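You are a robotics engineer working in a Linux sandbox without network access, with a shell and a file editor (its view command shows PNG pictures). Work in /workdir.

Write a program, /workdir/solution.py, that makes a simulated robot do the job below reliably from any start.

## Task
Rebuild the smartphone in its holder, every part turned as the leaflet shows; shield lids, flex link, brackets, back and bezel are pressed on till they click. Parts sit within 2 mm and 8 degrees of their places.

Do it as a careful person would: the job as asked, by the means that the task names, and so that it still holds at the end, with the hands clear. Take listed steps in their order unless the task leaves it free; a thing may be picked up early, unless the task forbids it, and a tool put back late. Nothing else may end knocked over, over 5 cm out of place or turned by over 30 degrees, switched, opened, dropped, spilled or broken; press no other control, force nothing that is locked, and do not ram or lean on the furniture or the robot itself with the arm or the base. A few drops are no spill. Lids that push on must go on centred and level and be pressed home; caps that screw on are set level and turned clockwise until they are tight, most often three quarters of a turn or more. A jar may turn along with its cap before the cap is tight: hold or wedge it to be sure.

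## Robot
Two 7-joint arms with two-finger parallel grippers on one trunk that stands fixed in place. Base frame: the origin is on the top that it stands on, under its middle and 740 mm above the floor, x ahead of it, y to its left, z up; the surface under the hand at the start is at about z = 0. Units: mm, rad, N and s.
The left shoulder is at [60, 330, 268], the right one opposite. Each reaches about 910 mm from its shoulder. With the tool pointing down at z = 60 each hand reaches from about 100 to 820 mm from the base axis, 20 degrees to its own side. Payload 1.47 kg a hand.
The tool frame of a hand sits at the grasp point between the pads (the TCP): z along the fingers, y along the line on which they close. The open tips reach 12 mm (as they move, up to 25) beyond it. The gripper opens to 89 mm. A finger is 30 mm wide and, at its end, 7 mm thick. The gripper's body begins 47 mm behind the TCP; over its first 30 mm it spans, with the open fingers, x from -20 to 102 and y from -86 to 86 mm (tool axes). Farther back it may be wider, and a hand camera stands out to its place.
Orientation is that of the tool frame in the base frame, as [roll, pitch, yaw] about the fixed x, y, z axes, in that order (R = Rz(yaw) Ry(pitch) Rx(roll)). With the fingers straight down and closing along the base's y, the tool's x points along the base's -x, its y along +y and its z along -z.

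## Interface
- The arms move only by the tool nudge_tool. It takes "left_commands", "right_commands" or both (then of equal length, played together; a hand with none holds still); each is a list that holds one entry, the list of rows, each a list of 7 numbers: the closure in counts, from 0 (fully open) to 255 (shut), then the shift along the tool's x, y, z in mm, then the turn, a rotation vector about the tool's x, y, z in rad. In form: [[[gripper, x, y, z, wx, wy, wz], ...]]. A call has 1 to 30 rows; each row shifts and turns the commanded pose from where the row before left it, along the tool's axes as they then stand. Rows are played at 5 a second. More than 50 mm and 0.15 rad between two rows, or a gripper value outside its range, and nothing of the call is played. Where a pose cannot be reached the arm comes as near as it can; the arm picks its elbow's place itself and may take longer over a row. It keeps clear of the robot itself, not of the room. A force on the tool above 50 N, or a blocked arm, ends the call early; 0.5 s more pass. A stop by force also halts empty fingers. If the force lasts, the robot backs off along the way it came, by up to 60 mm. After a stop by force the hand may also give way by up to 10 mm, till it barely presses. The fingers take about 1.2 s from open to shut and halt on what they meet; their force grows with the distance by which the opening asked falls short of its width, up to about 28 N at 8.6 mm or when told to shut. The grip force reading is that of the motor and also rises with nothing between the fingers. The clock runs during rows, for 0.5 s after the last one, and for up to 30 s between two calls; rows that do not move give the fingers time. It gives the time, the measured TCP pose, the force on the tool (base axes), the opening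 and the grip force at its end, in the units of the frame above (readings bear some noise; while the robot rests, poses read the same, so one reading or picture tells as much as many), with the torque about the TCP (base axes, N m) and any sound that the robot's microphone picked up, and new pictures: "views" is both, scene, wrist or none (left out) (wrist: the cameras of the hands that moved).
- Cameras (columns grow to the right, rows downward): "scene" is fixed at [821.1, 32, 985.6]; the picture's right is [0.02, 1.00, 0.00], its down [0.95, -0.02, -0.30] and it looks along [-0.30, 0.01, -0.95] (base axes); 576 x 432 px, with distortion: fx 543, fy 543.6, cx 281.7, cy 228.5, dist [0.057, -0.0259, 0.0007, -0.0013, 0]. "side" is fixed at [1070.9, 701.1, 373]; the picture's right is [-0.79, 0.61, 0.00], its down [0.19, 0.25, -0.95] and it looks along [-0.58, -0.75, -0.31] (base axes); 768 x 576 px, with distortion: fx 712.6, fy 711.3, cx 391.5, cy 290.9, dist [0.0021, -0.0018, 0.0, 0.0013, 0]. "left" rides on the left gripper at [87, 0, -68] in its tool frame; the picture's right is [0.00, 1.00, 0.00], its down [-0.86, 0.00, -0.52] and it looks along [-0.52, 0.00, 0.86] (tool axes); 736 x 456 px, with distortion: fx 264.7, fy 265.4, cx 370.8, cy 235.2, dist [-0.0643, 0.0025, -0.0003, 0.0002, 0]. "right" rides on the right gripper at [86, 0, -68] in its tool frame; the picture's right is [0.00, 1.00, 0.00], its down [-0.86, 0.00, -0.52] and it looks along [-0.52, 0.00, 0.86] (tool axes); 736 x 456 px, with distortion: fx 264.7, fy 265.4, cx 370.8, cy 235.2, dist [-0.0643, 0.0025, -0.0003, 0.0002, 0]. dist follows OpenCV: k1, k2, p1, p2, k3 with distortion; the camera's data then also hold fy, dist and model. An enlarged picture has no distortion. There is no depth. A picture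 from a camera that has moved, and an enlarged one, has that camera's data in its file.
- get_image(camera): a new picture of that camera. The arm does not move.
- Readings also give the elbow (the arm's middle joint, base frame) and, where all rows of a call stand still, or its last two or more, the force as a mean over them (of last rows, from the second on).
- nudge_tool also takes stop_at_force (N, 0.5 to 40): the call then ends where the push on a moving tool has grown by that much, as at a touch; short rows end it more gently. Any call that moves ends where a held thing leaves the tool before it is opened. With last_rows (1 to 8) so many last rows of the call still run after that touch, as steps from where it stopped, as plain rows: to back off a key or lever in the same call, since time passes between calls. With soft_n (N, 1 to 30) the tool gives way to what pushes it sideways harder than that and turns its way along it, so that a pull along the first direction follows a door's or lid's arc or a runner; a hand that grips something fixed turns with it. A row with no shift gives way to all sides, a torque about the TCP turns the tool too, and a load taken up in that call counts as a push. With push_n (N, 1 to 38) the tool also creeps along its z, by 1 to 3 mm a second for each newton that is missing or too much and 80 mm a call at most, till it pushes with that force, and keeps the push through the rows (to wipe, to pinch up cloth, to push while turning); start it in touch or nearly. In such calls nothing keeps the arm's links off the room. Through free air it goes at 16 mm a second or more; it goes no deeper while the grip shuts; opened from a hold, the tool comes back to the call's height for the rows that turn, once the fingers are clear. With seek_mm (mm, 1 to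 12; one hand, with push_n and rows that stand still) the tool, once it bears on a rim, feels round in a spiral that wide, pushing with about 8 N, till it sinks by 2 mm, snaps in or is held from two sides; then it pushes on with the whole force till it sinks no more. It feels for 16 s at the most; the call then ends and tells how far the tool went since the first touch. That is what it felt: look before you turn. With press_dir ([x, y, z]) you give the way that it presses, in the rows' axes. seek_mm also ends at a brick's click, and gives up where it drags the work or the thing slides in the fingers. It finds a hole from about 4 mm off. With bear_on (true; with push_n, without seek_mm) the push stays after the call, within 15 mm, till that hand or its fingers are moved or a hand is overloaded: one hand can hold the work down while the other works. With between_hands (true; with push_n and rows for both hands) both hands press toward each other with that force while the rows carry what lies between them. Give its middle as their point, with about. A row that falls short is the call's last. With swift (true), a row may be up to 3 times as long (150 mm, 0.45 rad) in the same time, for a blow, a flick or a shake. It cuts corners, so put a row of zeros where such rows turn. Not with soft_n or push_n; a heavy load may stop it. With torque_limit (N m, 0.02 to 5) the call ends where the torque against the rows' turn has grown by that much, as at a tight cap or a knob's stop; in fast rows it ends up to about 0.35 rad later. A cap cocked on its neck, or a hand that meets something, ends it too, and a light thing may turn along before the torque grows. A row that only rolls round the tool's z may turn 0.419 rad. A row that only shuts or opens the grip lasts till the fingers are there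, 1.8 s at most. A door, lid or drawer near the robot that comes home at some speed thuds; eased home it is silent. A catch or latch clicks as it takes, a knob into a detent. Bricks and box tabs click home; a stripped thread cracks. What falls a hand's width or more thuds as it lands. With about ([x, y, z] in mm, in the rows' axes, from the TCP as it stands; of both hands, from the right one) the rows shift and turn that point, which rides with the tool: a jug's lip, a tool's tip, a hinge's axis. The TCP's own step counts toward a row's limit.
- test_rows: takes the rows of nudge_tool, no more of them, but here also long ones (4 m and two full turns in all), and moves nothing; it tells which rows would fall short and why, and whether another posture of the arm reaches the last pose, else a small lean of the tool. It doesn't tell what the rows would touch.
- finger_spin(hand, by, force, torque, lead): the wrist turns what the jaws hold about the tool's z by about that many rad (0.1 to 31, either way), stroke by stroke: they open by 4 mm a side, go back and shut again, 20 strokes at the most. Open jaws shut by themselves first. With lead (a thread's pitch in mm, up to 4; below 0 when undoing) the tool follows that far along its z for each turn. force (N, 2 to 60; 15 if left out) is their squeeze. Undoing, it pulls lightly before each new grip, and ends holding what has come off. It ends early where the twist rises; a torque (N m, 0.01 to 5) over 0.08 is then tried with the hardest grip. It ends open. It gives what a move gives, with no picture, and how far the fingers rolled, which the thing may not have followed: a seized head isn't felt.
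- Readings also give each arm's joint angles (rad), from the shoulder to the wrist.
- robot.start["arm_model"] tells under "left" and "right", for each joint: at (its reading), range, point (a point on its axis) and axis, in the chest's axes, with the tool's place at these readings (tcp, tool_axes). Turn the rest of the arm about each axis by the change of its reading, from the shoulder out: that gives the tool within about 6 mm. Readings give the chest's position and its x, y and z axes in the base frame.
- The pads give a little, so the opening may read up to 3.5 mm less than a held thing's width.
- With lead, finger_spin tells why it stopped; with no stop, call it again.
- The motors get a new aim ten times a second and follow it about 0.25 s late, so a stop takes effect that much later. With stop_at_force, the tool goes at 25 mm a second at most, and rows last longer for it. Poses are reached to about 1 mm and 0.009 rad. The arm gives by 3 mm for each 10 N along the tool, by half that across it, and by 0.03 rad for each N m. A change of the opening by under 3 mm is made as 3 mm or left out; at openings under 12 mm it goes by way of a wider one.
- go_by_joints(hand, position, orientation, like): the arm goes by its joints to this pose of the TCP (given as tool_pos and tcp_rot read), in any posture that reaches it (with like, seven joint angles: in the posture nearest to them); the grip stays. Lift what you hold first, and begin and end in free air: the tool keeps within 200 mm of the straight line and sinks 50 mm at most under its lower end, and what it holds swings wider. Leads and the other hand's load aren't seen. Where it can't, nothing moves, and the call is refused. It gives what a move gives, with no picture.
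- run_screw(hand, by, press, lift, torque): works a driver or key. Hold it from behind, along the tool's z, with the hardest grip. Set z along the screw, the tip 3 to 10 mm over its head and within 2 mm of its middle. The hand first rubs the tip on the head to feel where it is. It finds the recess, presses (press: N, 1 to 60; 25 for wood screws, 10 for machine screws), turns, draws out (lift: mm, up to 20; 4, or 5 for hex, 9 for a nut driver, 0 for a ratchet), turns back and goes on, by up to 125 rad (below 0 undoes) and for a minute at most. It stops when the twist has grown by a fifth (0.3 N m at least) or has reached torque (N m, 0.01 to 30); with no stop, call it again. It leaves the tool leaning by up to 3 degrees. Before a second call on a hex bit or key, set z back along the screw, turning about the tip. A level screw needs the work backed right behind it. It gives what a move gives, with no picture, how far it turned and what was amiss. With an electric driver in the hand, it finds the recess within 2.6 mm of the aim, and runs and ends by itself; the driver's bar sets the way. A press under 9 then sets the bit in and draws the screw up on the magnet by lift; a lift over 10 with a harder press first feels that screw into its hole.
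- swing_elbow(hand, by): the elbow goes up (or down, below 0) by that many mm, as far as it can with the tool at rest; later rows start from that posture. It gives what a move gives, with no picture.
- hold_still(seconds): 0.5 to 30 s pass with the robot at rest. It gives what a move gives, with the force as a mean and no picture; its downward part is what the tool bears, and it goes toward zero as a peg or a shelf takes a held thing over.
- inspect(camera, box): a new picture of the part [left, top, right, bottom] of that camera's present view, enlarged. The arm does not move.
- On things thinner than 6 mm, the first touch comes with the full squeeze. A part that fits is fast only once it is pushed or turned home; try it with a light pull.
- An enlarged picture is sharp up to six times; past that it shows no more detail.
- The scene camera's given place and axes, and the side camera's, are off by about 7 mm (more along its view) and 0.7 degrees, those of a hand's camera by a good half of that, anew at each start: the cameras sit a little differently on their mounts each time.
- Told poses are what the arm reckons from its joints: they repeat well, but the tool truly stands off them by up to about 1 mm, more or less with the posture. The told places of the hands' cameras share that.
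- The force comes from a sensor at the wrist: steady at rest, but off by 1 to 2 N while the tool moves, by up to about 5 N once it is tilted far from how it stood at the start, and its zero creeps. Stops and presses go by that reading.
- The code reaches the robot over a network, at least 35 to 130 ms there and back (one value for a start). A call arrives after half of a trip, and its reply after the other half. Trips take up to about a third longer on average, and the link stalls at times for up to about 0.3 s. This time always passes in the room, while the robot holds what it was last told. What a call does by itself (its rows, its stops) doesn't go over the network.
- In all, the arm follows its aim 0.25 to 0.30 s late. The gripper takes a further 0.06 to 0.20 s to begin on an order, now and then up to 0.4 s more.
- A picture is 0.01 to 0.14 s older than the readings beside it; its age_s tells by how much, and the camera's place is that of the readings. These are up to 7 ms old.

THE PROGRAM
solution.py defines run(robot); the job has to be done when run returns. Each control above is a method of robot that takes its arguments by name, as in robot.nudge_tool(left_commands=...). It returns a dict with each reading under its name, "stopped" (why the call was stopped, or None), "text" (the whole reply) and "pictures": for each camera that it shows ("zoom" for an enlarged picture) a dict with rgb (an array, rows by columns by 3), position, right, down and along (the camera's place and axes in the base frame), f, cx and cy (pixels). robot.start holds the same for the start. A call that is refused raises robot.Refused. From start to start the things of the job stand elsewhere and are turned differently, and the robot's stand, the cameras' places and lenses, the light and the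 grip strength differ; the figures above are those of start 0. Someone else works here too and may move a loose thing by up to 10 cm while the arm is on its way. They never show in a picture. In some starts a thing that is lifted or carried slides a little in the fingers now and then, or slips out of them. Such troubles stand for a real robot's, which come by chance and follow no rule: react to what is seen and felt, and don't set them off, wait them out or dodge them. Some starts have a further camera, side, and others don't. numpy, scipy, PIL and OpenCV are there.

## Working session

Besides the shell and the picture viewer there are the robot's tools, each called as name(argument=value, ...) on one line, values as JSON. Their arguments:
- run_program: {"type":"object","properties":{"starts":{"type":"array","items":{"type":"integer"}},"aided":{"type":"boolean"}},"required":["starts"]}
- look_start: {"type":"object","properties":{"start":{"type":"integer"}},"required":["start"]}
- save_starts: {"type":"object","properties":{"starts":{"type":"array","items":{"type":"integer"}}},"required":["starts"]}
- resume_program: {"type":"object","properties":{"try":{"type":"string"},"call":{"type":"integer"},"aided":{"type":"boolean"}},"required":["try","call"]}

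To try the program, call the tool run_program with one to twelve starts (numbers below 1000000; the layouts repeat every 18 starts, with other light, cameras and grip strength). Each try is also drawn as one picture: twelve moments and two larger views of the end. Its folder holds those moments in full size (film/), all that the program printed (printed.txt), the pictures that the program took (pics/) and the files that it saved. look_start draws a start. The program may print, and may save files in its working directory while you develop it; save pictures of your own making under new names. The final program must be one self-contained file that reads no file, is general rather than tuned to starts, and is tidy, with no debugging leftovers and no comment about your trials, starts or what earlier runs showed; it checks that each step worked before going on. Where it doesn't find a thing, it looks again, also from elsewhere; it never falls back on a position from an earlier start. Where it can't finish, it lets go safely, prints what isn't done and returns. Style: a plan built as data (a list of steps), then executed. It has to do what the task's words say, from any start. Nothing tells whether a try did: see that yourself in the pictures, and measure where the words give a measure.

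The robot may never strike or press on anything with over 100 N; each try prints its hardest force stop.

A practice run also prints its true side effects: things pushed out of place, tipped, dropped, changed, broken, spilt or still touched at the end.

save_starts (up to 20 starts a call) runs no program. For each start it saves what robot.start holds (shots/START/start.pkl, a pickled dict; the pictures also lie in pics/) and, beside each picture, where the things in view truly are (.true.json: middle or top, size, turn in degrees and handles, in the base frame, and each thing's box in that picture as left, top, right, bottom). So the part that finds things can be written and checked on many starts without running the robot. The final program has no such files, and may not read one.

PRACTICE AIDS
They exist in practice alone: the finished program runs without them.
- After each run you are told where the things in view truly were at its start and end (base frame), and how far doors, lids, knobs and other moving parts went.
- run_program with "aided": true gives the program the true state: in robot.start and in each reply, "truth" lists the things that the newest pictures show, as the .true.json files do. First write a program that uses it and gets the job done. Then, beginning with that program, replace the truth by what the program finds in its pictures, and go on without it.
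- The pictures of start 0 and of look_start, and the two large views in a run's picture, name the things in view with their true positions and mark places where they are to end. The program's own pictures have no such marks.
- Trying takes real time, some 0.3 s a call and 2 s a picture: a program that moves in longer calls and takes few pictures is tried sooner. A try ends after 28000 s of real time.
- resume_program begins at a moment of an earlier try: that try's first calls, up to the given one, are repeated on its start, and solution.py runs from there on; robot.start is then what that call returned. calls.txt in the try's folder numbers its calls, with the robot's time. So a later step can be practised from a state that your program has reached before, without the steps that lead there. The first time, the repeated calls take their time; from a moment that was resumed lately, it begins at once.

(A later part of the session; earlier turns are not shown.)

run_program(starts=[54,55,56,57,58,59,60,61,62,63,64,65])

```text
start 54: the program ran to its end; ended at 1598 s after 1244 calls; force stops 0; side effects: none; picture: runs/041_start54/film.png
truly, at the start (base frame, mm): clamped phone frame middle [576.0, 9.0, 18.0], turned 94.0 degrees; main camera middle [452.0, 124.0, 7.0], turned -127.0 degrees; wide camera middle [397.0, 40.0, 7.0], turned 41.0 degrees; front camera middle [495.0, -181.0, 7.0], turned -97.0 degrees; earpiece middle [403.0, 88.0, 7.0], turned 114.0 degrees; ringer module middle [663.0, 93.0, 7.0], turned -157.0 degrees; headphone jack middle [626.0, 398.0, 7.0], turned -155.0 degrees; vibration unit middle [598.0, 278.0, 7.0], turned 146.0 degrees; antenna module middle [422.0, -35.0, 7.0], turned -162.0 degrees; fingerprint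 sensor middle [584.0, -274.0, 7.0], turned -153.0 degrees; green main board middle [530.0, -120.0, 15.0], turned 90.0 degrees; blue charging board middle [546.0, 190.0, 16.0], turned 90.0 degrees; smartphone battery middle [565.0, -220.0, 16.0], turned 90.0 degrees; large shield lid middle [610.0, -80.0, 15.0], turned 90.0 degrees; small shield lid middle [610.0, -140.0, 15.0], turned 90.0 degrees; main flex link middle [480.0, 260.0, 14.0], turned 90.0 degrees
truly, at the end (base frame, mm): clamped phone frame middle [576.0, 9.0, 18.0], turned 94.0 degrees; main camera middle [519.0, -14.0, 31.0], turned -86.0 degrees; wide camera middle [517.0, 1.0, 31.0], turned -177.0 degrees; front camera middle [517.0, 14.0, 31.0], turned -86.0 degrees; earpiece middle [516.0, 26.0, 31.0], turned 93.0 degrees; ringer module middle [634.0, -7.0, 31.0], turned 94.0 degrees; headphone jack middle [632.0, 31.0, 31.0], turned -86.0 degrees; vibration unit middle [609.0, 34.0, 31.0], turned 94.0 degrees; antenna module middle [589.0, 33.0, 31.0], turned -86.0 degrees; fingerprint sensor middle [569.0, 32.0, 31.0], turned -86.0 degrees; green main board middle [542.0, 7.0, 30.0], turned 94.0 degrees; blue charging board middle [634.0, 13.0, 31.0], turned 94.0 degrees; smartphone battery middle [591.0, 4.0, 31.0], turned 94.0 degrees; large shield lid middle [538.0, -7.0, 33.0], turned 94.0 degrees; small shield lid middle [536.0, 20.0, 33.0], turned 94.0 degrees; main flex link middle [591.0, 10.0, 33.0], turned 94.0 degrees
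The phone is rebuilt.
real | 3118 | cpu | 292 | 1 | setbacks | front ca:it is no longer there

start 55: the program ran to its end; ended at 1733 s after 1178 calls; force stops 0; side effects: none; picture: runs/041_start55/film.png
truly, at the start (base frame, mm): clamped phone frame middle [485.0, 0.0, 18.0], turned 90.0 degrees; main camera middle [628.0, -169.0, 7.0], turned -64.0 degrees; wide camera middle [644.0, 85.0, 7.0], turned 28.0 degrees; front camera middle [615.0, -264.0, 7.0], turned -157.0 degrees; earpiece middle [443.0, -205.0, 9.0], turned -171.0 degrees; ringer module middle [633.0, 8.0, 7.0], turned 166.0 degrees; headphone jack middle [659.0, -50.0, 7.0], turned 116.0 degrees; vibration unit middle [582.0, 211.0, 7.0], turned -32.0 degrees; antenna module middle [679.0, -222.0, 4.0], turned -34.0 degrees; fingerprint sensor middle [622.0, -346.0, 7.0], turned 163.0 degrees; green main board middle [530.0, -170.0, 15.0], turned 90.0 degrees; blue charging board middle [546.0, 140.0, 16.0], turned 90.0 degrees; smartphone battery middle [565.0, -270.0, 16.0], turned 90.0 degrees; large shield lid middle [610.0, -130.0, 15.0], turned 90.0 degrees; small shield lid middle [610.0, -190.0, 15.0], turned 90.0 degrees; main flex link middle [480.0, 210.0, 14.0], turned 90.0 degrees
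truly, at the end (base frame, mm): clamped phone frame middle [485.0, 0.0, 18.0], turned 90.0 degrees; main camera middle [426.0, -20.0, 31.0], turned 180.0 degrees; wide camera middle [426.0, -5.0, 31.0], turned 88.0 degrees; front camera middle [426.0, 8.0, 31.0], turned 89.0 degrees; earpiece middle [426.0, 21.0, 31.0], turned -90.0 degrees; ringer module middle [542.0, -20.0, 31.0], turned -90.0 degrees; headphone jack middle [542.0, 19.0, 31.0], turned 91.0 degrees; vibration unit middle [520.0, 23.0, 31.0], turned 90.0 degrees; antenna module middle [499.0, 23.0, 31.0], turned 90.0 degrees; fingerprint sensor middle [479.0, 23.0, 31.0], turned 90.0 degrees; green main board middle [451.0, 0.0, 30.0], turned 90.0 degrees; blue charging board middle [542.0, -1.0, 31.0], turned 90.0 degrees; smartphone battery middle [500.0, -6.0, 31.0], turned 90.0 degrees; large shield lid middle [446.0, -13.0, 33.0], turned 90.0 degrees; small shield lid middle [446.0, 14.0, 33.0], turned 94.0 degrees; main flex link middle [500.0, 0.0, 33.0], turned 90.0 degrees
The phone is rebuilt.
real | 3437 | cpu | 505 | 0 | setbacks

start 56: the program ran to its end; ended at 1571 s after 1100 calls; force stops 0; side effects: none; picture: runs/041_start56/film.png
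truly, at the start (base frame, mm): clamped phone frame middle [534.0, 82.0, 18.0], turned -74.0 degrees; main camera middle [352.0, 64.0, 7.0], turned 83.0 degrees; wide camera middle [356.0, 117.0, 7.0], turned 11.0 degrees; front camera middle [502.0, -184.0, 7.0], turned -60.0 degrees; earpiece middle [370.0, 18.0, 7.0], turned 24.0 degrees; ringer module middle [438.0, 197.0, 7.0], turned -34.0 degrees; headphone jack middle [582.0, 212.0, 7.0], turned 146.0 degrees; vibration unit middle [637.0, 406.0, 7.0], turned 72.0 degrees; antenna module middle [619.0, -45.0, 7.0], turned -45.0 degrees; fingerprint sensor middle [384.0, -252.0, 7.0], turned -178.0 degrees; green main board middle [530.0, -70.0, 15.0], turned 90.0 degrees; blue charging board middle [546.0, 240.0, 16.0], turned 90.0 degrees; smartphone battery middle [565.0, -170.0, 16.0], turned 90.0 degrees; large shield lid middle [610.0, -30.0, 15.0], turned 90.0 degrees; small shield lid middle [610.0, -90.0, 15.0], turned 90.0 degrees; main flex link middle [480.0, 310.0, 14.0], turned 90.0 degrees
truly, at the end (base frame, mm): clamped phone frame middle [534.0, 82.0, 18.0], turned -74.0 degrees; main camera middle [585.0, 117.0, 31.0], turned -164.0 degrees; wide camera middle [590.0, 103.0, 31.0], turned 106.0 degrees; front camera middle [593.0, 91.0, 31.0], turned 107.0 degrees; earpiece middle [597.0, 79.0, 31.0], turned 106.0 degrees; ringer module middle [474.0, 85.0, 31.0], turned -74.0 degrees; headphone jack middle [485.0, 48.0, 31.0], turned 106.0 degrees; vibration unit middle [507.0, 50.0, 31.0], turned -74.0 degrees; antenna module middle [527.0, 56.0, 31.0], turned -75.0 degrees; fingerprint sensor middle [547.0, 61.0, 31.0], turned -74.0 degrees; green main board middle [567.0, 91.0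, 30.0], turned -74.0 degrees; blue charging board middle [479.0, 66.0, 31.0], turned -74.0 degrees; smartphone battery middle [518.0, 83.0, 31.0], turned -74.0 degrees; large shield lid middle [568.0, 105.0, 33.0], turned 106.0 degrees; small shield lid middle [576.0, 79.0, 33.0], turned 106.0 degrees; main flex link middle [520.0, 78.0, 33.0], turned 106.0 degrees
The phone is rebuilt.
real | 3031 | cpu | 283 | 0 | setbacks

start 57: the program ran to its end; ended at 1741 s after 1258 calls; force stops 0; side effects: none; picture: runs/041_start57/film.png
truly, at the start (base frame, mm): clamped phone frame middle [475.0, 33.0, 18.0], turned -84.0 degrees; main camera middle [325.0, -99.0, 7.0], turned -163.0 degrees; wide camera middle [590.0, -181.0, 7.0], turned 41.0 degrees; front camera middle [373.0, -304.0, 7.0], turned -81.0 degrees; earpiece middle [553.0, -153.0, 7.0], turned 109.0 degrees; ringer module middle [307.0, -45.0, 7.0], turned 154.0 degrees; headphone jack middle [605.0, -90.0, 7.0], turned -129.0 degrees; vibration unit middle [569.0, 223.0, 7.0], turned 163.0 degrees; antenna module middle [630.0, -243.0, 5.0], turned 103.0 degrees; fingerprint sensor middle [380.0, -224.0, 7.0], turned -102.0 degrees; green main board middle [483.0, -157.0, 15.0], turned 90.0 degrees; blue charging board middle [497.0, 153.0, 16.0], turned 90.0 degrees; smartphone battery middle [519.0, -257.0, 16.0], turned 90.0 degrees; large shield lid middle [563.0, -117.0, 15.0], turned 90.0 degrees; small shield lid middle [563.0, -177.0, 15.0], turned 90.0 degrees; main flex link middle [432.0, 223.0, 14.0], turned 90.0 degrees
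truly, at the end (base frame, mm): clamped phone frame middle [475.0, 33.0, 18.0], turned -84.0 degrees; main camera middle [532.0, 59.0, 31.0], turned -84.0 degrees; wide camera middle [533.0, 43.0, 31.0], turned -173.0 degrees; front camera middle [534.0, 31.0, 31.0], turned -84.0 degrees; earpiece middle [536.0, 18.0, 31.0], turned 96.0 degrees; ringer module middle [416.0, 47.0, 31.0], turned -84.0 degrees; headphone jack middle [420.0, 8.0, 31.0], turned -84.0 degrees; vibration unit middle [443.0, 6.0, 31.0], turned 96.0 degrees; antenna module middle [463.0, 8.0, 31.0], turned 96.0 degrees; fingerprint sensor middle [483.0, 11.0, 31.0], turned 96.0 degrees; green main board middle [508.0, 36.0, 30.0], turned -84.0 degrees; blue charging board middle [418.0, 27.0, 31.0], turned -85.0 degrees; smartphone battery middle [459.0, 37.0, 31.0], turned -84.0 degrees; large shield lid middle [512.0, 49.0, 33.0], turned 96.0 degrees; small shield lid middle [515.0, 22.0, 33.0], turned 96.0 degrees; main flex link middle [460.0, 31.0, 33.0], turned 96.0 degrees
The phone is rebuilt.
real | 3247 | cpu | 349 | 5 | setbacks | antenna:it is no longer there | antenna: fingers met something | fingerpr:s now the measured one | fingerpr:s now the measured one | silver b:the fingers lost it

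start 58: the program ran to its end; ended at 1718 s after 1286 calls; force stops 0; side effects: none; picture: runs/041_start58/film.png
truly, at the start (base frame, mm): clamped phone frame middle [485.0, 100.0, 18.0], turned 90.0 degrees; main camera middle [487.0, -104.0, 7.0], turned -167.0 degrees; wide camera middle [374.0, 10.0, 7.0], turned 92.0 degrees; front camera middle [381.0, -205.0, 7.0], turned -3.0 degrees; earpiece middle [436.0, -99.0, 7.0], turned -120.0 degrees; ringer module middle [604.0, 50.0, 7.0], turned -77.0 degrees; headphone jack middle [572.0, 521.0, 7.0], turned -146.0 degrees; vibration unit middle [577.0, 344.0, 7.0], turned -30.0 degrees; antenna module middle [620.0, -100.0, 7.0], turned 158.0 degrees; fingerprint sensor middle [436.0, -203.0, 7.0], turned 90.0 degrees; green main board middle [530.0, -70.0, 15.0], turned 90.0 degrees; blue charging board middle [546.0, 240.0, 16.0], turned 90.0 degrees; smartphone battery middle [565.0, -170.0, 16.0], turned 90.0 degrees; large shield lid middle [610.0, -30.0, 15.0], turned 90.0 degrees; small shield lid middle [610.0, -90.0, 15.0], turned 90.0 degrees; main flex link middle [480.0, 310.0, 14.0], turned 90.0 degrees
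truly, at the end (base frame, mm): clamped phone frame middle [485.0, 100.0, 18.0], turned 90.0 degrees; main camera middle [426.0, 80.0, 31.0], turned 1.0 degrees; wide camera middle [426.0, 96.0, 31.0], turned 180.0 degrees; front camera middle [427.0, 108.0, 31.0], turned 90.0 degrees; earpiece middle [426.0, 120.0, 31.0], turned 90.0 degrees; ringer module middle [542.0, 80.0, 31.0], turned -91.0 degrees; headphone jack middle [542.0, 119.0, 31.0], turned 90.0 degrees; vibration unit middle [520.0, 123.0, 31.0], turned -90.0 degrees; antenna module middle [500.0, 123.0, 31.0], turned -90.0 degrees; fingerprint sensor middle [479.0, 123.0, 31.0], turned 180.0 degrees; green main board middle [451.0, 100.0, 30.0], turned 90.0 degrees; blue charging board middle [543.0, 100.0, 31.0], turned 90.0 degrees; smartphone battery middle [501.0, 94.0, 31.0], turned 90.0 degrees; large shield lid middle [446.0, 87.0, 33.0], turned 90.0 degrees; small shield lid middle [446.0, 114.0, 33.0], turned 90.0 degrees; main flex link middle [500.0, 100.0, 33.0], turned 88.0 degrees
The phone is rebuilt.
real | 3282 | cpu | 380 | 4 | setbacks | earpiece:s now the measured one | earpiece:the fingers lost it | battery:s now the measured one | flex lin:the fingers lost it

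start 59: the program ran to its end; ended at 4332 s after 2295 calls; force stops 0; side effects: none; picture: runs/041_start59/film.png
truly, at the start (base frame, mm): clamped phone frame middle [533.0, 82.0, 18.0], turned -96.0 degrees; main camera middle [349.0, 126.0, 7.0], turned 3.0 degrees; wide camera middle [688.0, 15.0, 3.0], turned 85.0 degrees; front camera middle [592.0, -220.0, 7.0], turned -4.0 degrees; earpiece middle [371.0, 240.0, 7.0], turned -140.0 degrees; ringer module middle [366.0, 282.0, 7.0], turned 156.0 degrees; headphone jack middle [580.0, 469.0, 7.0], turned -141.0 degrees; vibration unit middle [634.0, 395.0, 7.0], turned -80.0 degrees; antenna module middle [532.0, -108.0, 7.0], turned -66.0 degrees; fingerprint sensor middle [633.0, -152.0, 7.0], turned 115.0 degrees; green main board middle [530.0, -70.0, 15.0], turned 90.0 degrees; blue charging board middle [546.0, 240.0, 16.0], turned 90.0 degrees; smartphone battery middle [565.0, -170.0, 16.0], turned 90.0 degrees; large shield lid middle [610.0, -30.0, 15.0], turned 90.0 degrees; small shield lid middle [610.0, -90.0, 15.0], turned 90.0 degrees; main flex link middle [480.0, 310.0, 14.0], turned 90.0 degrees
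truly, at the end (base frame, mm): clamped phone frame middle [533.0, 80.0, 18.0], turned -97.0 degrees; main camera middle [594.0, 93.0, 31.0], turned 83.0 degrees; wide camera middle [592.0, 78.0, 31.0], turned 83.0 degrees; front camera middle [591.0, 66.0, 31.0], turned 83.0 degrees; earpiece middle [590.0, 53.0, 31.0], turned 83.0 degrees; ringer module middle [479.0, 107.0, 31.0], turned -97.0 degrees; headphone jack middle [475.0, 68.0, 31.0], turned -96.0 degrees; vibration unit middle [496.0, 62.0, 31.0], turned -97.0 degrees; antenna module middle [516.0, 59.0, 31.0], turned -97.0 degrees; fingerprint sensor middle [537.0, 57.0, 31.0], turned 173.0 degrees; green main board middle [567.0, 77.0, 30.0], turned -97.0 degrees; blue charging board middle [476.0, 87.0, 31.0], turned -98.0 degrees; smartphone battery middle [519.0, 88.0, 31.0], turned -97.0 degrees; large shield lid middle [573.0, 89.0, 33.0], turned 83.0 degrees; small shield lid middle [570.0, 62.0, 33.0], turned 83.0 degrees; main flex link middle [519.0, 82.0, 33.0], turned 83.0 degrees
The phone is rebuilt.
real | 6898 | cpu | 1992 | 0 | setbacks

start 60: the program ran to its end; ended at 1416 s after 1132 calls; force stops 0; side effects: none; picture: runs/041_start60/film.png
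truly, at the start (base frame, mm): clamped phone frame middle [490.0, -12.0, 18.0], turned 68.0 degrees; main camera middle [520.0, 98.0, 7.0], turned 126.0 degrees; wide camera middle [657.0, -156.0, 7.0], turned 38.0 degrees; front camera middle [406.0, -322.0, 7.0], turned 5.0 degrees; earpiece middle [482.0, -160.0, 7.0], turned 142.0 degrees; ringer module middle [562.0, -181.0, 7.0], turned 11.0 degrees; headphone jack middle [654.0, 366.0, 7.0], turned -23.0 degrees; vibration unit middle [348.0, 306.0, 7.0], turned -138.0 degrees; antenna module middle [625.0, -40.0, 7.0], turned 0.0 degrees; fingerprint sensor middle [544.0, -230.0, 7.0], turned -88.0 degrees; green main board middle [530.0, -170.0, 15.0], turned 90.0 degrees; blue charging board middle [546.0, 140.0, 16.0], turned 90.0 degrees; smartphone battery middle [565.0, -270.0, 16.0], turned 90.0 degrees; large shield lid middle [610.0, -130.0, 15.0], turned 90.0 degrees; small shield lid middle [610.0, -190.0, 15.0], turned 90.0 degrees; main flex link middle [480.0, 210.0, 14.0], turned 90.0 degrees
truly, at the end (base frame, mm): clamped phone frame middle [490.0, -12.0, 18.0], turned 68.0 degrees; main camera middle [428.0, -9.0, 31.0], turned -22.0 degrees; wide camera middle [434.0, 6.0, 31.0], turned 158.0 degrees; front camera middle [439.0, 17.0, 31.0], turned 68.0 degrees; earpiece middle [444.0, 29.0, 31.0], turned 68.0 degrees; ringer module middle [535.0, -52.0, 31.0], turned -112.0 degrees; headphone jack middle [551.0, -16.0, 31.0], turned -111.0 degrees; vibration unit middle [532.0, -4.0, 31.0], turned -112.0 degrees; antenna module middle [513.0, 4.0, 31.0], turned 68.0 degrees; fingerprint sensor middle [494.0, 11.0, 31.0], turned -23.0 degrees; green main board middle [458.0,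 0.0, 30.0], turned 68.0 degrees; blue charging board middle [544.0, -34.0, 31.0], turned 67.0 degrees; smartphone battery middle [502.0, -23.0, 31.0], turned 68.0 degrees; large shield lid middle [449.0, -10.0, 33.0], turned -112.0 degrees; small shield lid middle [459.0, 15.0, 33.0], turned -112.0 degrees; main flex link middle [504.0, -18.0, 33.0], turned 68.0 degrees
The phone is rebuilt.
real | 2822 | cpu | 247 | 0 | setbacks

start 61: the program ran to its end; ended at 1501 s after 769 calls; force stops 0; side effects: none; picture: runs/041_start61/film.png
truly, at the start (base frame, mm): clamped phone frame middle [485.0, 100.0, 18.0], turned 90.0 degrees; main camera middle [622.0, -48.0, 7.0], turned -103.0 degrees; wide camera middle [360.0, 144.0, 7.0], turned -90.0 degrees; front camera middle [636.0, -119.0, 7.0], turned 37.0 degrees; earpiece middle [619.0, 70.0, 7.0], turned 36.0 degrees; ringer module middle [385.0, 13.0, 7.0], turned -21.0 degrees; headphone jack middle [688.0, 181.0, 3.0], turned 167.0 degrees; vibration unit middle [358.0, 357.0, 7.0], turned 177.0 degrees; antenna module middle [467.0, -4.0, 7.0], turned 104.0 degrees; fingerprint sensor middle [408.0, -133.0, 7.0], turned -37.0 degrees; green main board middle [530.0, -70.0, 15.0], turned 90.0 degrees; blue charging board middle [546.0, 240.0, 16.0], turned 90.0 degrees; smartphone battery middle [565.0, -170.0, 16.0], turned 90.0 degrees; large shield lid middle [610.0, -30.0, 15.0], turned 89.0 degrees; small shield lid middle [610.0, -90.0, 15.0], turned 90.0 degrees; main flex link middle [480.0, 310.0, 14.0], turned 90.0 degrees
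truly, at the end (base frame, mm): 
Could not fit the wide camera: the fingers cannot get at it.
Not done: fit the wide camera; fit the main camera; check the parts in the frame; fit the charging board; fit the headphone jack; fit the ringer; fit the vibration unit; fit the antenna; fit the fingerprint sensor; fit the main board; fit the battery; fit the small shield lid; fit the large shield lid; fit the flex link; fit the black bracket; fit the silver bracket; fit the back; fit the bezel
real | 2911 | cpu | 645 | 25 | setbacks | wide cam:s now the measured one | wide cam:the fingers lost it | wide cam: fingers met something | wide cam: fingers met something | wide cam:the fingers lost it | wide cam: fingers met something

start 62: the program ran to its end; ended at 1992 s after 1075 calls; force stops 0; side effects: none; picture: runs/041_start62/film.png
truly, at the start (base frame, mm): clamped phone frame middle [561.0, -38.0, 18.0], turned -94.0 degrees; main camera middle [363.0, 25.0, 7.0], turned 139.0 degrees; wide camera middle [403.0, -128.0, 7.0], turned -18.0 degrees; front camera middle [477.0, -310.0, 7.0], turned 20.0 degrees; earpiece middle [346.0, -167.0, 7.0], turned 1.0 degrees; ringer module middle [631.0, 381.0, 7.0], turned 128.0 degrees; headphone jack middle [672.0, 146.0, 6.0], turned -132.0 degrees; vibration unit middle [362.0, 289.0, 7.0], turned -124.0 degrees; antenna module middle [363.0, -11.0, 7.0], turned 6.0 degrees; fingerprint sensor middle [579.0, -228.0, 7.0], turned -107.0 degrees; green main board middle [530.0, -170.0, 15.0], turned 90.0 degrees; blue charging board middle [546.0, 140.0, 16.0], turned 90.0 degrees; smartphone battery middle [565.0, -270.0, 16.0], turned 90.0 degrees; large shield lid middle [610.0,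 -130.0, 15.0], turned 90.0 degrees; small shield lid middle [610.0, -190.0, 15.0], turned 90.0 degrees; main flex link middle [480.0, 210.0, 14.0], turned 90.0 degrees
truly, at the end (base frame, mm): clamped phone frame middle [561.0, -37.0, 18.0], turned -94.0 degrees; main camera middle [621.0, -21.0, 31.0], turned 176.0 degrees; wide camera middle [621.0, -37.0, 31.0], turned -4.0 degrees; front camera middle [619.0, -49.0, 31.0], turned 85.0 degrees; earpiece middle [619.0, -62.0, 31.0], turned -95.0 degrees; ringer module middle [506.0, -13.0, 31.0], turned 86.0 degrees; headphone jack middle [503.0, -52.0, 31.0], turned 86.0 degrees; vibration unit middle [525.0, -58.0, 31.0], turned 86.0 degrees; antenna module middle [472.0, -48.0, 19.0], turned -7.0 degrees; fingerprint sensor middle [579.0, -227.0, 7.0], turned -107.0 degrees; green main board middle [530.0, -169.0, 15.0], turned 90.0 degrees; blue charging board middle [504.0, -33.0, 31.0], turned -93.0 degrees; smartphone battery middle [565.0, -269.0, 16.0], turned 90.0 degrees; large shield lid middle [610.0, -129.0, 15.0], turned 90.0 degrees; small shield lid middle [610.0, -189.0, 15.0], turned 90.0 degrees; main flex link middle [480.0, 211.0, 14.0], turned 90.0 degrees
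Could not fit the antenna: the fingers cannot get at it.
Not done: fit the antenna; fit the fingerprint sensor; check the parts in the frame; fit the main board; fit the battery; fit the small shield lid; fit the large shield lid; fit the flex link; fit the black bracket; fit the silver bracket; fit the back; fit the bezel
real | 3769 | cpu | 873 | 28 | setbacks | headphon: fingers met something | vibratio:the fingers lost it | vibratio:s now the measured one | antenna:s now the measured one | antenna:ngers cannot get at it | antenna:ngers cannot get at it

start 63: the program ran to its end; ended at 2105 s after 1382 calls; force stops 0; side effects: none; picture: runs/041_start63/film.png
truly, at the start (base frame, mm): clamped phone frame middle [488.0, -64.0, 18.0], turned 89.0 degrees; main camera middle [406.0, 84.0, 7.0], turned -129.0 degrees; wide camera middle [658.0, -252.0, 7.0], turned -163.0 degrees; front camera middle [473.0, -326.0, 7.0], turned 134.0 degrees; earpiece middle [676.0, -23.0, 6.0], turned -126.0 degrees; ringer module middle [365.0, 83.0, 7.0], turned 144.0 degrees; headphone jack middle [618.0, -27.0, 7.0], turned -122.0 degrees; vibration unit middle [348.0, 266.0, 7.0], turned -39.0 degrees; antenna module middle [571.0, -196.0, 7.0], turned -123.0 degrees; fingerprint sensor middle [481.0, -219.0, 7.0], turned 110.0 degrees; green main board middle [530.0, -170.0, 15.0], turned 90.0 degrees; blue charging board middle [546.0, 140.0, 16.0], turned 90.0 degrees; smartphone battery middle [565.0, -270.0, 16.0], turned 90.0 degrees; large shield lid middle [610.0, -130.0, 15.0], turned 90.0 degrees; small shield lid middle [610.0, -190.0, 15.0], turned 90.0 degrees; main flex link middle [480.0, 210.0, 14.0], turned 90.0 degrees
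truly, at the end (base frame, mm): clamped phone frame middle [488.0, -64.0, 18.0], turned 89.0 degrees; main camera middle [429.0, -83.0, 31.0], turned -91.0 degrees; wide camera middle [429.0, -68.0, 31.0], turned -90.0 degrees; front camera middle [429.0, -55.0, 31.0], turned -94.0 degrees; earpiece middle [430.0, -42.0, 31.0], turned 89.0 degrees; ringer module middle [545.0, -86.0, 31.0], turned 89.0 degrees; headphone jack middle [545.0, -47.0, 31.0], turned 89.0 degrees; vibration unit middle [524.0, -42.0, 31.0], turned -91.0 degrees; antenna module middle [503.0, -42.0, 31.0], turned -91.0 degrees; fingerprint sensor middle [483.0, -42.0, 31.0], turned 89.0 degrees; green main board middle [454.0, -64.0, 30.0], turned 89.0 degrees; blue charging board middle [546.0, -66.0, 31.0], turned 88.0 degrees; smartphone battery middle [503.0, -71.0, 31.0], turned 89.0 degrees; large shield lid middle [449.0, -77.0, 33.0], turned 89.0 degrees; small shield lid middle [449.0, -50.0, 33.0], turned 89.0 degrees; main flex link middle [503.0, -65.0, 33.0], turned 89.0 degrees
The phone is rebuilt.
real | 3709 | cpu | 654 | 5 | setbacks | earpiece:the fingers lost it | earpiece:the fingers lost it | earpiece:the fingers lost it | earpiece:the fingers lost it | headphon:it is no longer there

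start 64: the program ran to its end; ended at 1377 s after 1061 calls; force stops 0; side effects: none; picture: runs/041_start64/film.png
truly, at the start (base frame, mm): clamped phone frame middle [494.0, 21.0, 18.0], turned -102.0 degrees; main camera middle [653.0, -275.0, 7.0], turned -164.0 degrees; wide camera middle [443.0, -116.0, 7.0], turned -147.0 degrees; front camera middle [621.0, -251.0, 7.0], turned 160.0 degrees; earpiece middle [640.0, -112.0, 7.0], turned 136.0 degrees; ringer module middle [630.0, 18.0, 7.0], turned 137.0 degrees; headphone jack middle [371.0, 82.0, 7.0], turned -159.0 degrees; vibration unit middle [640.0, 260.0, 7.0], turned -41.0 degrees; antenna module middle [440.0, -154.0, 7.0], turned 167.0 degrees; fingerprint sensor middle [515.0, -307.0, 7.0], turned 149.0 degrees; green main board middle [530.0, -170.0, 15.0], turned 90.0 degrees; blue charging board middle [546.0, 140.0, 16.0], turned 90.0 degrees; smartphone battery middle [565.0, -270.0, 16.0], turned 90.0 degrees; large shield lid middle [610.0, -130.0, 15.0], turned 90.0 degrees; small shield lid middle [610.0, -190.0, 15.0], turned 90.0 degrees; main flex link middle [480.0, 210.0, 14.0], turned 90.0 degrees
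truly, at the end (base frame, mm): clamped phone frame middle [494.0, 20.0, 18.0], turned -102.0 degrees; main camera middle [556.0, 27.0, 31.0], turned 78.0 degrees; wide camera middle [553.0, 12.0, 31.0], turned -101.0 degrees; front camera middle [550.0, 0.0, 31.0], turned -103.0 degrees; earpiece middle [548.0, -12.0, 31.0], turned 78.0 degrees; ringer module middle [443.0, 52.0, 31.0], turned 78.0 degrees; headphone jack middle [434.0, 13.0, 31.0], turned -103.0 degrees; vibration unit middle [455.0, 5.0, 31.0], turned 77.0 degrees; antenna module middle [475.0, 1.0, 31.0], turned -102.0 degrees; fingerprint sensor middle [495.0, -4.0, 31.0], turned 168.0 degrees; green main board middle [527.0, 13.0, 30.0], turned -102.0 degrees; blue charging board middle [438.0, 32.0, 31.0], turned -103.0 degrees; smartphone battery middle [481.0, 29.0, 31.0], turned -102.0 degrees; large shield lid middle [535.0, 25.0, 33.0], turned 78.0 degrees; small shield lid middle [529.0, -1.0, 33.0], turned 77.0 degrees; main flex link middle [480.0, 23.0, 33.0], turned 78.0 degrees
The phone is rebuilt.
real | 2673 | cpu | 235 | 0 | setbacks

start 65: the program ran to its end; ended at 2311 s after 1480 calls; force stops 0; side effects: none; picture: runs/041_start65/film.png
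truly, at the start (base frame, mm): clamped phone frame middle [500.0, 116.0, 18.0], turned 85.0 degrees; main camera middle [673.0, -23.0, 6.0], turned -48.0 degrees; wide camera middle [647.0, -99.0, 7.0], turned 135.0 degrees; front camera middle [508.0, -132.0, 7.0], turned 117.0 degrees; earpiece middle [350.0, 137.0, 7.0], turned 143.0 degrees; ringer module middle [659.0, 85.0, 7.0], turned 86.0 degrees; headphone jack middle [365.0, 267.0, 7.0], turned 167.0 degrees; vibration unit middle [353.0, 354.0, 7.0], turned -60.0 degrees; antenna module middle [503.0, -77.0, 7.0], turned -18.0 degrees; fingerprint sensor middle [443.0, -241.0, 7.0], turned -111.0 degrees; green main board middle [530.0, -70.0, 15.0], turned 90.0 degrees; blue charging board middle [546.0, 240.0, 16.0], turned 90.0 degrees; smartphone battery middle [565.0, -170.0, 16.0], turned 90.0 degrees; large shield lid middle [610.0, -30.0, 15.0], turned 90.0 degrees; small shield lid middle [610.0, -90.0, 15.0], turned 90.0 degrees; main flex link middle [480.0, 310.0, 14.0], turned 90.0 degrees
truly, at the end (base frame, mm): clamped phone frame middle [500.0, 116.0, 18.0], turned 85.0 degrees; main camera middle [440.0, 101.0, 31.0], turned 86.0 degrees; wide camera middle [440.0, 116.0, 31.0], turned 175.0 degrees; front camera middle [442.0, 129.0, 31.0], turned 85.0 degrees; earpiece middle [443.0, 141.0, 31.0], turned -93.0 degrees; ringer module middle [555.0, 91.0, 31.0], turned -94.0 degrees; headphone jack middle [558.0, 130.0, 31.0], turned -94.0 degrees; vibration unit middle [537.0, 136.0, 31.0], turned 85.0 degrees; antenna module middle [516.0, 138.0, 31.0], turned 85.0 degrees; fingerprint sensor middle [496.0, 139.0, 31.0], turned -95.0 degrees; green main board middle [466.0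, 118.0, 30.0], turned 85.0 degrees; blue charging board middle [557.0, 111.0, 31.0], turned 85.0 degrees; smartphone battery middle [514.0, 108.0, 31.0], turned 86.0 degrees; large shield lid middle [460.0, 106.0, 33.0], turned -94.0 degrees; small shield lid middle [462.0, 133.0, 33.0], turned 85.0 degrees; main flex link middle [515.0, 115.0, 33.0], turned 85.0 degrees
The phone is rebuilt.
real | 4285 | cpu | 788 | 3 | setbacks | earpiece:it is no longer there | main cam: fingers met something | large sh:the fingers lost it
```

```bash
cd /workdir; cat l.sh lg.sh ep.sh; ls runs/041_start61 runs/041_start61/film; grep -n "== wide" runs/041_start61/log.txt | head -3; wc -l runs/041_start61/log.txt
```

```text
# l.sh RUN FROM N
tail -n +$2 runs/$1/log.txt | sed -E 's/   frame \[[^]]*\] [-0-9.]+ [0-9.]+$//; s/ +/ /g; s/stopped \((left|right) hand\): the held thing left the tool.*/LEFT-TOOL/' | grep -v '^\s*\(\[[0-9]*\]\)*\s*$' | grep -v "${X:-zzzz}" | head -$3 | cut -c1-${W:-200}
# lg.sh RUN PATTERN N [skip]: filtered log from the first line matching PATTERN
grep -v "steer " runs/$1/log.txt | sed -E 's/   frame \[[^]]*\] [-0-9.]+ [0-9.]+$//' | grep -v '^\s*\(\[[0-9]*\]\)*\s*$' | awk "/$2/{f=1} f" | sed -E 's/stopped \((left|right) hand\): the held thing left the tool.*/LEFT-TOOL/; s/ +/ /g' | tail -n +${4:-1} | head -$3 | cut -c1-${W:-190}
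# ep.sh RUN: one line per part that needed more than one attempt
python - "$@" <<'PY'
import sys,re,glob
for pat in sys.argv[1:]:
  for r in sorted(glob.glob('runs/'+pat)):
    L=open(r+'/log.txt').read().split('\n'); eps=[]
    for n,l in enumerate(L):
        m=re.match(r'(?:\[\d+\])*== (.*) ([\d.]+)$',l)
        if m:
            if not eps or eps[-1][0]!=m[1]: eps.append([m[1],n+1,[]])
            eps[-1][2].append('|')
        elif eps:
            e=eps[-1][2]
            if 'SETBACK' in l and 'practice' not in l: e.append({'ers met something':'MET','no longer there':'GONE','fingers lost it':'LOST','not at its seat':'NOTSEAT','did not go home':'NOTHOME','out of the fingers':'SLIP','slid in the fingers':'SLID!','cannot get at it':'HOPELESS'}.get(next((k for k in('ers met something','no longer there','fingers lost it','not at its seat','did not go home','out of the fingers','slid in the fingers','cannot get at it') if k in l),''),l.split('SETBACK')[1][:40]))
            elif 'GAVE UP' in l: e.append('GAVEUP')
            elif 'DROP' in l: e.append('drop')
            elif 'SHOVE' in l: e.append('shove')
            elif 'tips True' in l: e.append('tip')
            elif 'seat False' in l: e.append('rough')
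            elif '  push ' in l: e.append('push')
            elif 'SLID' in l: e.append('sag')
            elif 'swept' in l: e.append('swept')
            elif 'passed its limit' in l: e.append('F50')
            elif 'leant' in l: e.append('LEANT')
    print(r[5:],len(eps),'parts')
    for nm,n,e in eps:
        if len(e)>1: print('   ',nm,f'@{n}',' '.join(e[1:])[:170])
PY
runs/041_start61:
calls.txt
film
film.png
log.txt
log0.pkl
pics
printed.txt
snaps.pkl
solution.py

runs/041_start61/film:
00_0s.png
01_33s.png
02_86s.png
03_128s.png
04_211s.png
05_300s.png
06_477s.png
07_684s.png
08_859s.png
09_1020s.png
10_1281s.png
11_1501s.png
113:== wide camera 337.8
124:== wide camera 368.5
134:== wide camera 415.3
268 runs/041_start61/log.txt
```

View /workdir/runs/041_start54/film.png

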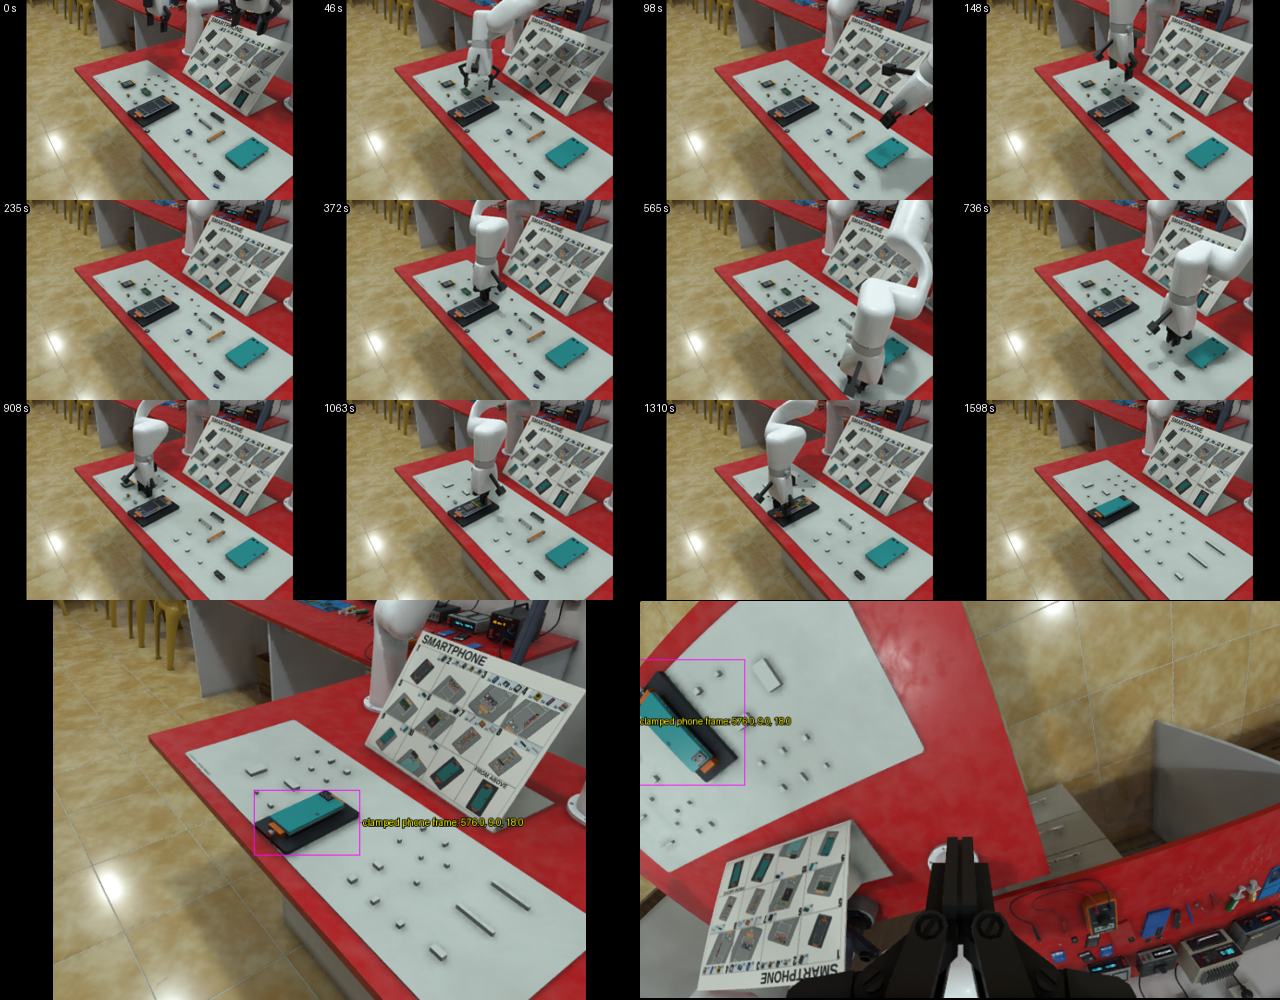

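```bash
cd /workdir && sh ep.sh '041_*'; W=230 sh l.sh 041_start61 113 90
```

```text
041_start54 19 parts
    front camera @62 GONE |
    ringer @231 rough |
    vibration unit @295 rough |
041_start55 19 parts
    earpiece @31 rough |
    vibration unit @265 sag
    antenna @287 rough |
    small shield lid @460 sag
041_start56 19 parts
    antenna @297 rough |
    back @670 sag
041_start57 20 parts
    antenna @304 rough GONE | rough MET | rough |
    fingerprint sensor @351  the right arm was stopped: stopped (rig | tip |  the right arm was stopped: stopped (rig |
    silver bracket @643 LOST |
041_start58 19 parts
    earpiece @32  the right arm was stopped: stopped (rig | tip LOST | tip swept |
    antenna @326 rough |
    battery @472  the right arm was stopped: stopped (rig | rough |
    flex link @631 LOST |
    back @780 sag
041_start59 19 parts
    wide camera @87 tip swept |
    antenna @286 rough |
041_start60 19 parts
041_start61 3 parts
    wide camera @113  the left arm was stopped: stopped (left | tip LOST | tip MET | tip MET | tip LOST | rough MET | shove MET | rough MET | HOPELESS | HOPELESS | HOPELESS | HOPELESS | HOPEL
041_start62 9 parts
    front camera @123 sag
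    headphone jack @228 rough MET | rough |
    vibration unit @315 tip LOST |  the left arm was stopped: stopped (left | tip swept |
    antenna @392  the left arm was stopped: stopped (left | HOPELESS | HOPELESS | HOPELESS | HOPELESS | HOPELESS | HOPELESS | HOPELESS | HOPELESS | HOPELESS | HOPELESS | HOPELESS | HOPELE
041_start63 19 parts
    earpiece @32 tip LOST | tip LOST | tip LOST | tip LOST | tip |
    headphone jack @242 GONE |
    bezel @746 sag
041_start64 19 parts
041_start65 19 parts
    earpiece @31 GONE |
    main camera @173 rough MET | rough |
    ringer @291 rough |
    antenna @364 rough |
    large shield lid @581 LOST | tip |
== wide camera 337.8
[59][60] close wide camera [359.69 143.78 7.6 ] [('wide came', ([360.08, 143.9 , 7.45]), 0, (0.77), (0.0))]
 choose left costs [0.0, -1.0] 2.93 w 12 tool [ -0. -10.5 26.58] [ 127.3 -127.3 -0. ] seat True lift 2.6 -inf tips False
[61][62] refit [ 0.06 -0.01 0. ] 0.95
 touch True 0.1 [-0.3 1. 2.9]
 depth error -0.19
[63] refit [-0.22 -0. -0. ] 0.94
 shut 12.1 16.0 [0.2 0.3 0. ]
 held [-0.09 0.1 -0. ] [-0.13 -0.09 0.03] 0.75 12.1
[64] TEXT 365.6 LEFT-TOOL
SETBACK the left arm was stopped: LEFT-TOOL
== wide camera 368.5
[65]comb [408.65 106.88 4.17] [(([330., 93., 7.]), 153, (0.8), 0.0), (([328., 93., 7.]), 106, (0.8), 0.0), (([328., 93., 8.]), 92, (0.8), 0.0), (([329., 93., 7.]), 165, (0.67), 0.0), (([329., 93., 7.]), 134, (0.67), 0.0)]
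[66][67][68] close wide camera [329.57 92.55 7.49] [('wide came', ([328.41, 92.77, 4.08]), 177, (0.63), 0.0)]
 choose left costs [2.12] 0.62 w 12.0 tool [ -9.27 0.92 -21.56] [ 2.7 3.5 -179.9] seat False lift 0.0 0.0 tips True
[69][70] refit [ 0.37 0.26 -0. ] 0.92
 touch True 3.78 [-0.8 1. 3.1]
 depth error -0.29
 TEXT 410.5 stopped in row 1 (left hand): the held thing left the tool; the commanded pose is now the measured one
 shut 10.1 0.1 [0.1 0.4 0.1]
SETBACK the fingers lost it
== wide camera 415.3
[71][72][73] close wide camera [328.41 92.77 4.08] [('wide came', ([328.1 , 91.24, 2.82]), 175, (0.55), (0.05))]
 choose left costs [2.13] 0.63 w 12.0 tool [ 1.01 -9.52 -21.72] [ 5.7 1.8 -90. ] seat False lift 0.0 0.0 tips True
[74][75] refit [-0.05 0.48 -0. ] 0.99
 touch True 5.36 [-0.6 0.8 3. ]
 above wanted 1.96
SETBACK the fingers met something
== wide camera 440.8
[76][77][78] close wide camera [328.1 91.24 2.82] [('wide came', ([328.62, 91.09, 3.91]), 176, (0.59), (0.1))]
[79]comb [328.1 91.24 4.17] [(([330., 91., 7.]), 131, (0.89), (0.1)), (([328., 91., 6.]), 123, (0.86), (0.1)), (([329., 91., 7.]), 138, (0.84), (0.1)), (([329., 91., 7.]), 140, (0.84), (0.1)), (([329., 91., 6.]), 180, (0.78), (0.1
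[80][81][82] close wide camera [329.62 91.34 7.32] [('wide came', ([328.61, 91.24, 3.49]), 176, (0.65), (0.1))]
 choose left costs [6.08, 9.87] 0.58 w 12.0 tool [ -0.63 -10.18 -21.48] [ 1.3 3.7 -89.9] seat False lift 0.0 0.0 tips True
[83][84] refit [-0.24 0.46 0. ] 1.0
 touch True 4.43 [-0.8 1.2 3. ]
 above wanted 1.27
SETBACK the fingers met something
== wide camera 506.1
[85][86][87] close wide camera [328.61 91.24 3.49] [('wide came', ([328.53, 91.11, 3.41]), 180, (0.67), 0.15000000000000002)]
 choose left costs [10.0, 12.5] 0.5 w 12.0 tool [ 11.48 -0.01 -20.89] [-0. 0.1 0. ] seat False lift 0.0 0.0 tips True
[88][89] refit [-0.06 0.34 0. ] 0.86
 touch True 3.94 [-0.5 0.7 2.7]
 depth error -1.26
 TEXT 537.6 stopped in row 1 (left hand): the held thing left the tool; the commanded pose is now the measured one
 shut 10.1 0.0 [0.2 0.5 1.9]
SETBACK the fingers lost it
== wide camera 542.5
[90][91][92] close wide camera [328.53 91.11 3.41] [('wide came', ([329.27, 91.55, 3.23]), 180, (0.58), 0.15000000000000002)]
[93]comb [328.53 91.11 4.17] [(([330., 91., 7.]), 138, (0.84), 0.15000000000000002), (([329., 92., 7.]), 123, (0.84), 0.15000000000000002), (([330., 91., 7.]), 140, (0.84), 0.15000000000000002), (([330., 92., 7.]), 132, (0.82), 0.
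[94][95][96] close wide camera [330.03 91.17 7.15] [('wide came', ([329.2 , 91.65, 3.4 ]), 177, (0.61), 0.15000000000000002)]
[97]comb [328.53 91.11 4.17] [(([329., 91., 7.]), 125, (0.84), 0.15000000000000002), (([329., 91., 6.]), 127, (0.84), 0.15000000000000002), (([330., 92., 7.]), 137, (0.79), 0.15000000000000002), (([330., 91., 7.]), 137, (0.73), 0.
[98][99][100] close wide camera [329.24 91.32 6.76] [('wide came', ([329.18, 91.38, 3.38]), 176, (0.58), 0.15000000000000002)]
[101]survey 91.10674451333252 64 [('antenna', ([467., -3.]), (1.0)), ('ringer', ([385., 13.]), (0.97))]
[106][107][108] close wide camera [330.45 91.68 6.33] [('wide came', ([328.93, 91.61, 2.53]), 177, (0.57), 0.15000000000000002)]
[109][110][111] close wide camera [737.96 139.49 7.64] [('wide came', ([753.58, 148.78, 14.49]), 159, (0.18), (0.0))]
[112][113][114] close wide camera [729.32 140.76 7.74] [('wide came', ([728.86, 143.76, 7.8 ]), 120, (0.13), (0.0))]
[115]comb [485.03 100.2 4.17] [(([427., 120., 35.]), 76, (0.33), (0.0)), (([427., 120., 35.]), 76, (0.33), (0.0)), (([429., 120., 34.]), 37, (0.33), (0.0))]
[116][117][118] close wide camera [729.24 24.82 7.67] [('wide came', ([717.74, 40.04, 1.91]), 180, (0.06), (0.0))]
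[119][120][121] close wide camera [729.72 127.26 7.43] [('wide came', ([731.5 , 131.88, 18.93]), 116, (0.11), (0.0))]
[122][123][124] close wide camera [729.4 12.1 7.72] [('wide came', ([727.98, 21.77, 4.67]), 93, (0.02), (0.0))]
[125]survey 110 62 [('antenna', ([467., -3.]), (1.0)), ('ringer', ([386., 13.]), (0.98))]
[131][132][133] close wide camera [331.07 91.61 6.58] [('wide came', ([328.93, 91.36, 3.04]), 176, (0.58), 0.15000000000000002)]
[134]survey -110 63 [('antenna', ([467., -3.]), (1.0)), ('main came', ([624., -47.]), (0.98)), ('fingerpri', ([ 408., -133.]), (0.98)), ('small shi', ([611., -90.]), (0.93)), ('large shi', ([611., -30.]), (0.92)), ('main boar', ([
[141]survey 330 66 [('silver br', ([465., 240.]), (0.86)), ('back', ([455., 421.]), (0.85)), ('vibration', ([357., 357.]), (0.85)), ('bezel', ([596., 432.]), (0.84)), ('black bra', ([400., 240.]), (0.82)), ('charging ', ([546., 24
[147]survey -330 64 []
[151]comb [328.53 91.11 4.17] [(([330., 92., 7.]), 132, (0.91), (0.06)), (([330., 91., 7.]), 138, (0.86), (0.06)), (([329., 92., 7.]), 123, (0.84), (0.06)), (([330., 91., 7.]), 140, (0.84), (0.06)), (([329., 92., 6.]), 180, (0.69)
[152][153][154] close wide camera [330.15 91.59 7.45] [('wide came', ([329.4 , 91.01, 3.99]), 176, (0.6), (0.06))]
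 choose left costs [11.61, 13.97] 5.05 w 12.0 tool [ 4.03 10.13 -19.01] [ -0. 4.2 -117.7] seat False lift 0.0 0.0 tips False
[155][156] refit [ 0.17 0.44 -0. ] 0.99
 touch True 9.87 [1.2 0.2 0.9]
 above wanted 8.19
SETBACK the fingers met something
== wide camera 890.2
[157][158][159] close wide camera [329.4 91.01 3.99] [('wide came', ([329.25, 91.44, 3.17]), 177, (0.61), (0.075))]
 choose left costs [14.45, 13.91] SHOVE [333.35 73.14 24.77] [174.9 -42.5 0. ] [340.7 87.36 24.77]
[160]SETBACK the fingers met something
 TEXT 926.5 stopped in row 3 (left hand): the held thing left the tool; the commanded pose is now the measured one
== wide camera 926.5
[161][162][163] close wide camera [329.25 91.44 3.17] [('wide came', ([329.33, 91.59, 3.67]), 176, (0.57), (0.075))]
 choose left costs [15.87, 16.84] 5.05 w 12.0 tool [ 8.31 -3.54 -19.52] [ 3.3 -3.7 151.9] seat False lift 0.0 0.0 tips False
[164][165] refit [0.2 0.14 0. ] 0.94
 false touch 11.6 0.5
 false touch 10.4 0.8
 touch True 8.09 [ 2. -0.7 1.7]
 above wanted 6.75
SETBACK the fingers met something
== wide camera 964.1
[166][167][168] close wide camera [329.33 91.59 3.67] [('wide came', ([328.99, 91.54, 2.79]), 180, (0.55), (0.09))]
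 hopeless [18.76, 16.34]
SETBACK the fingers cannot get at it
```

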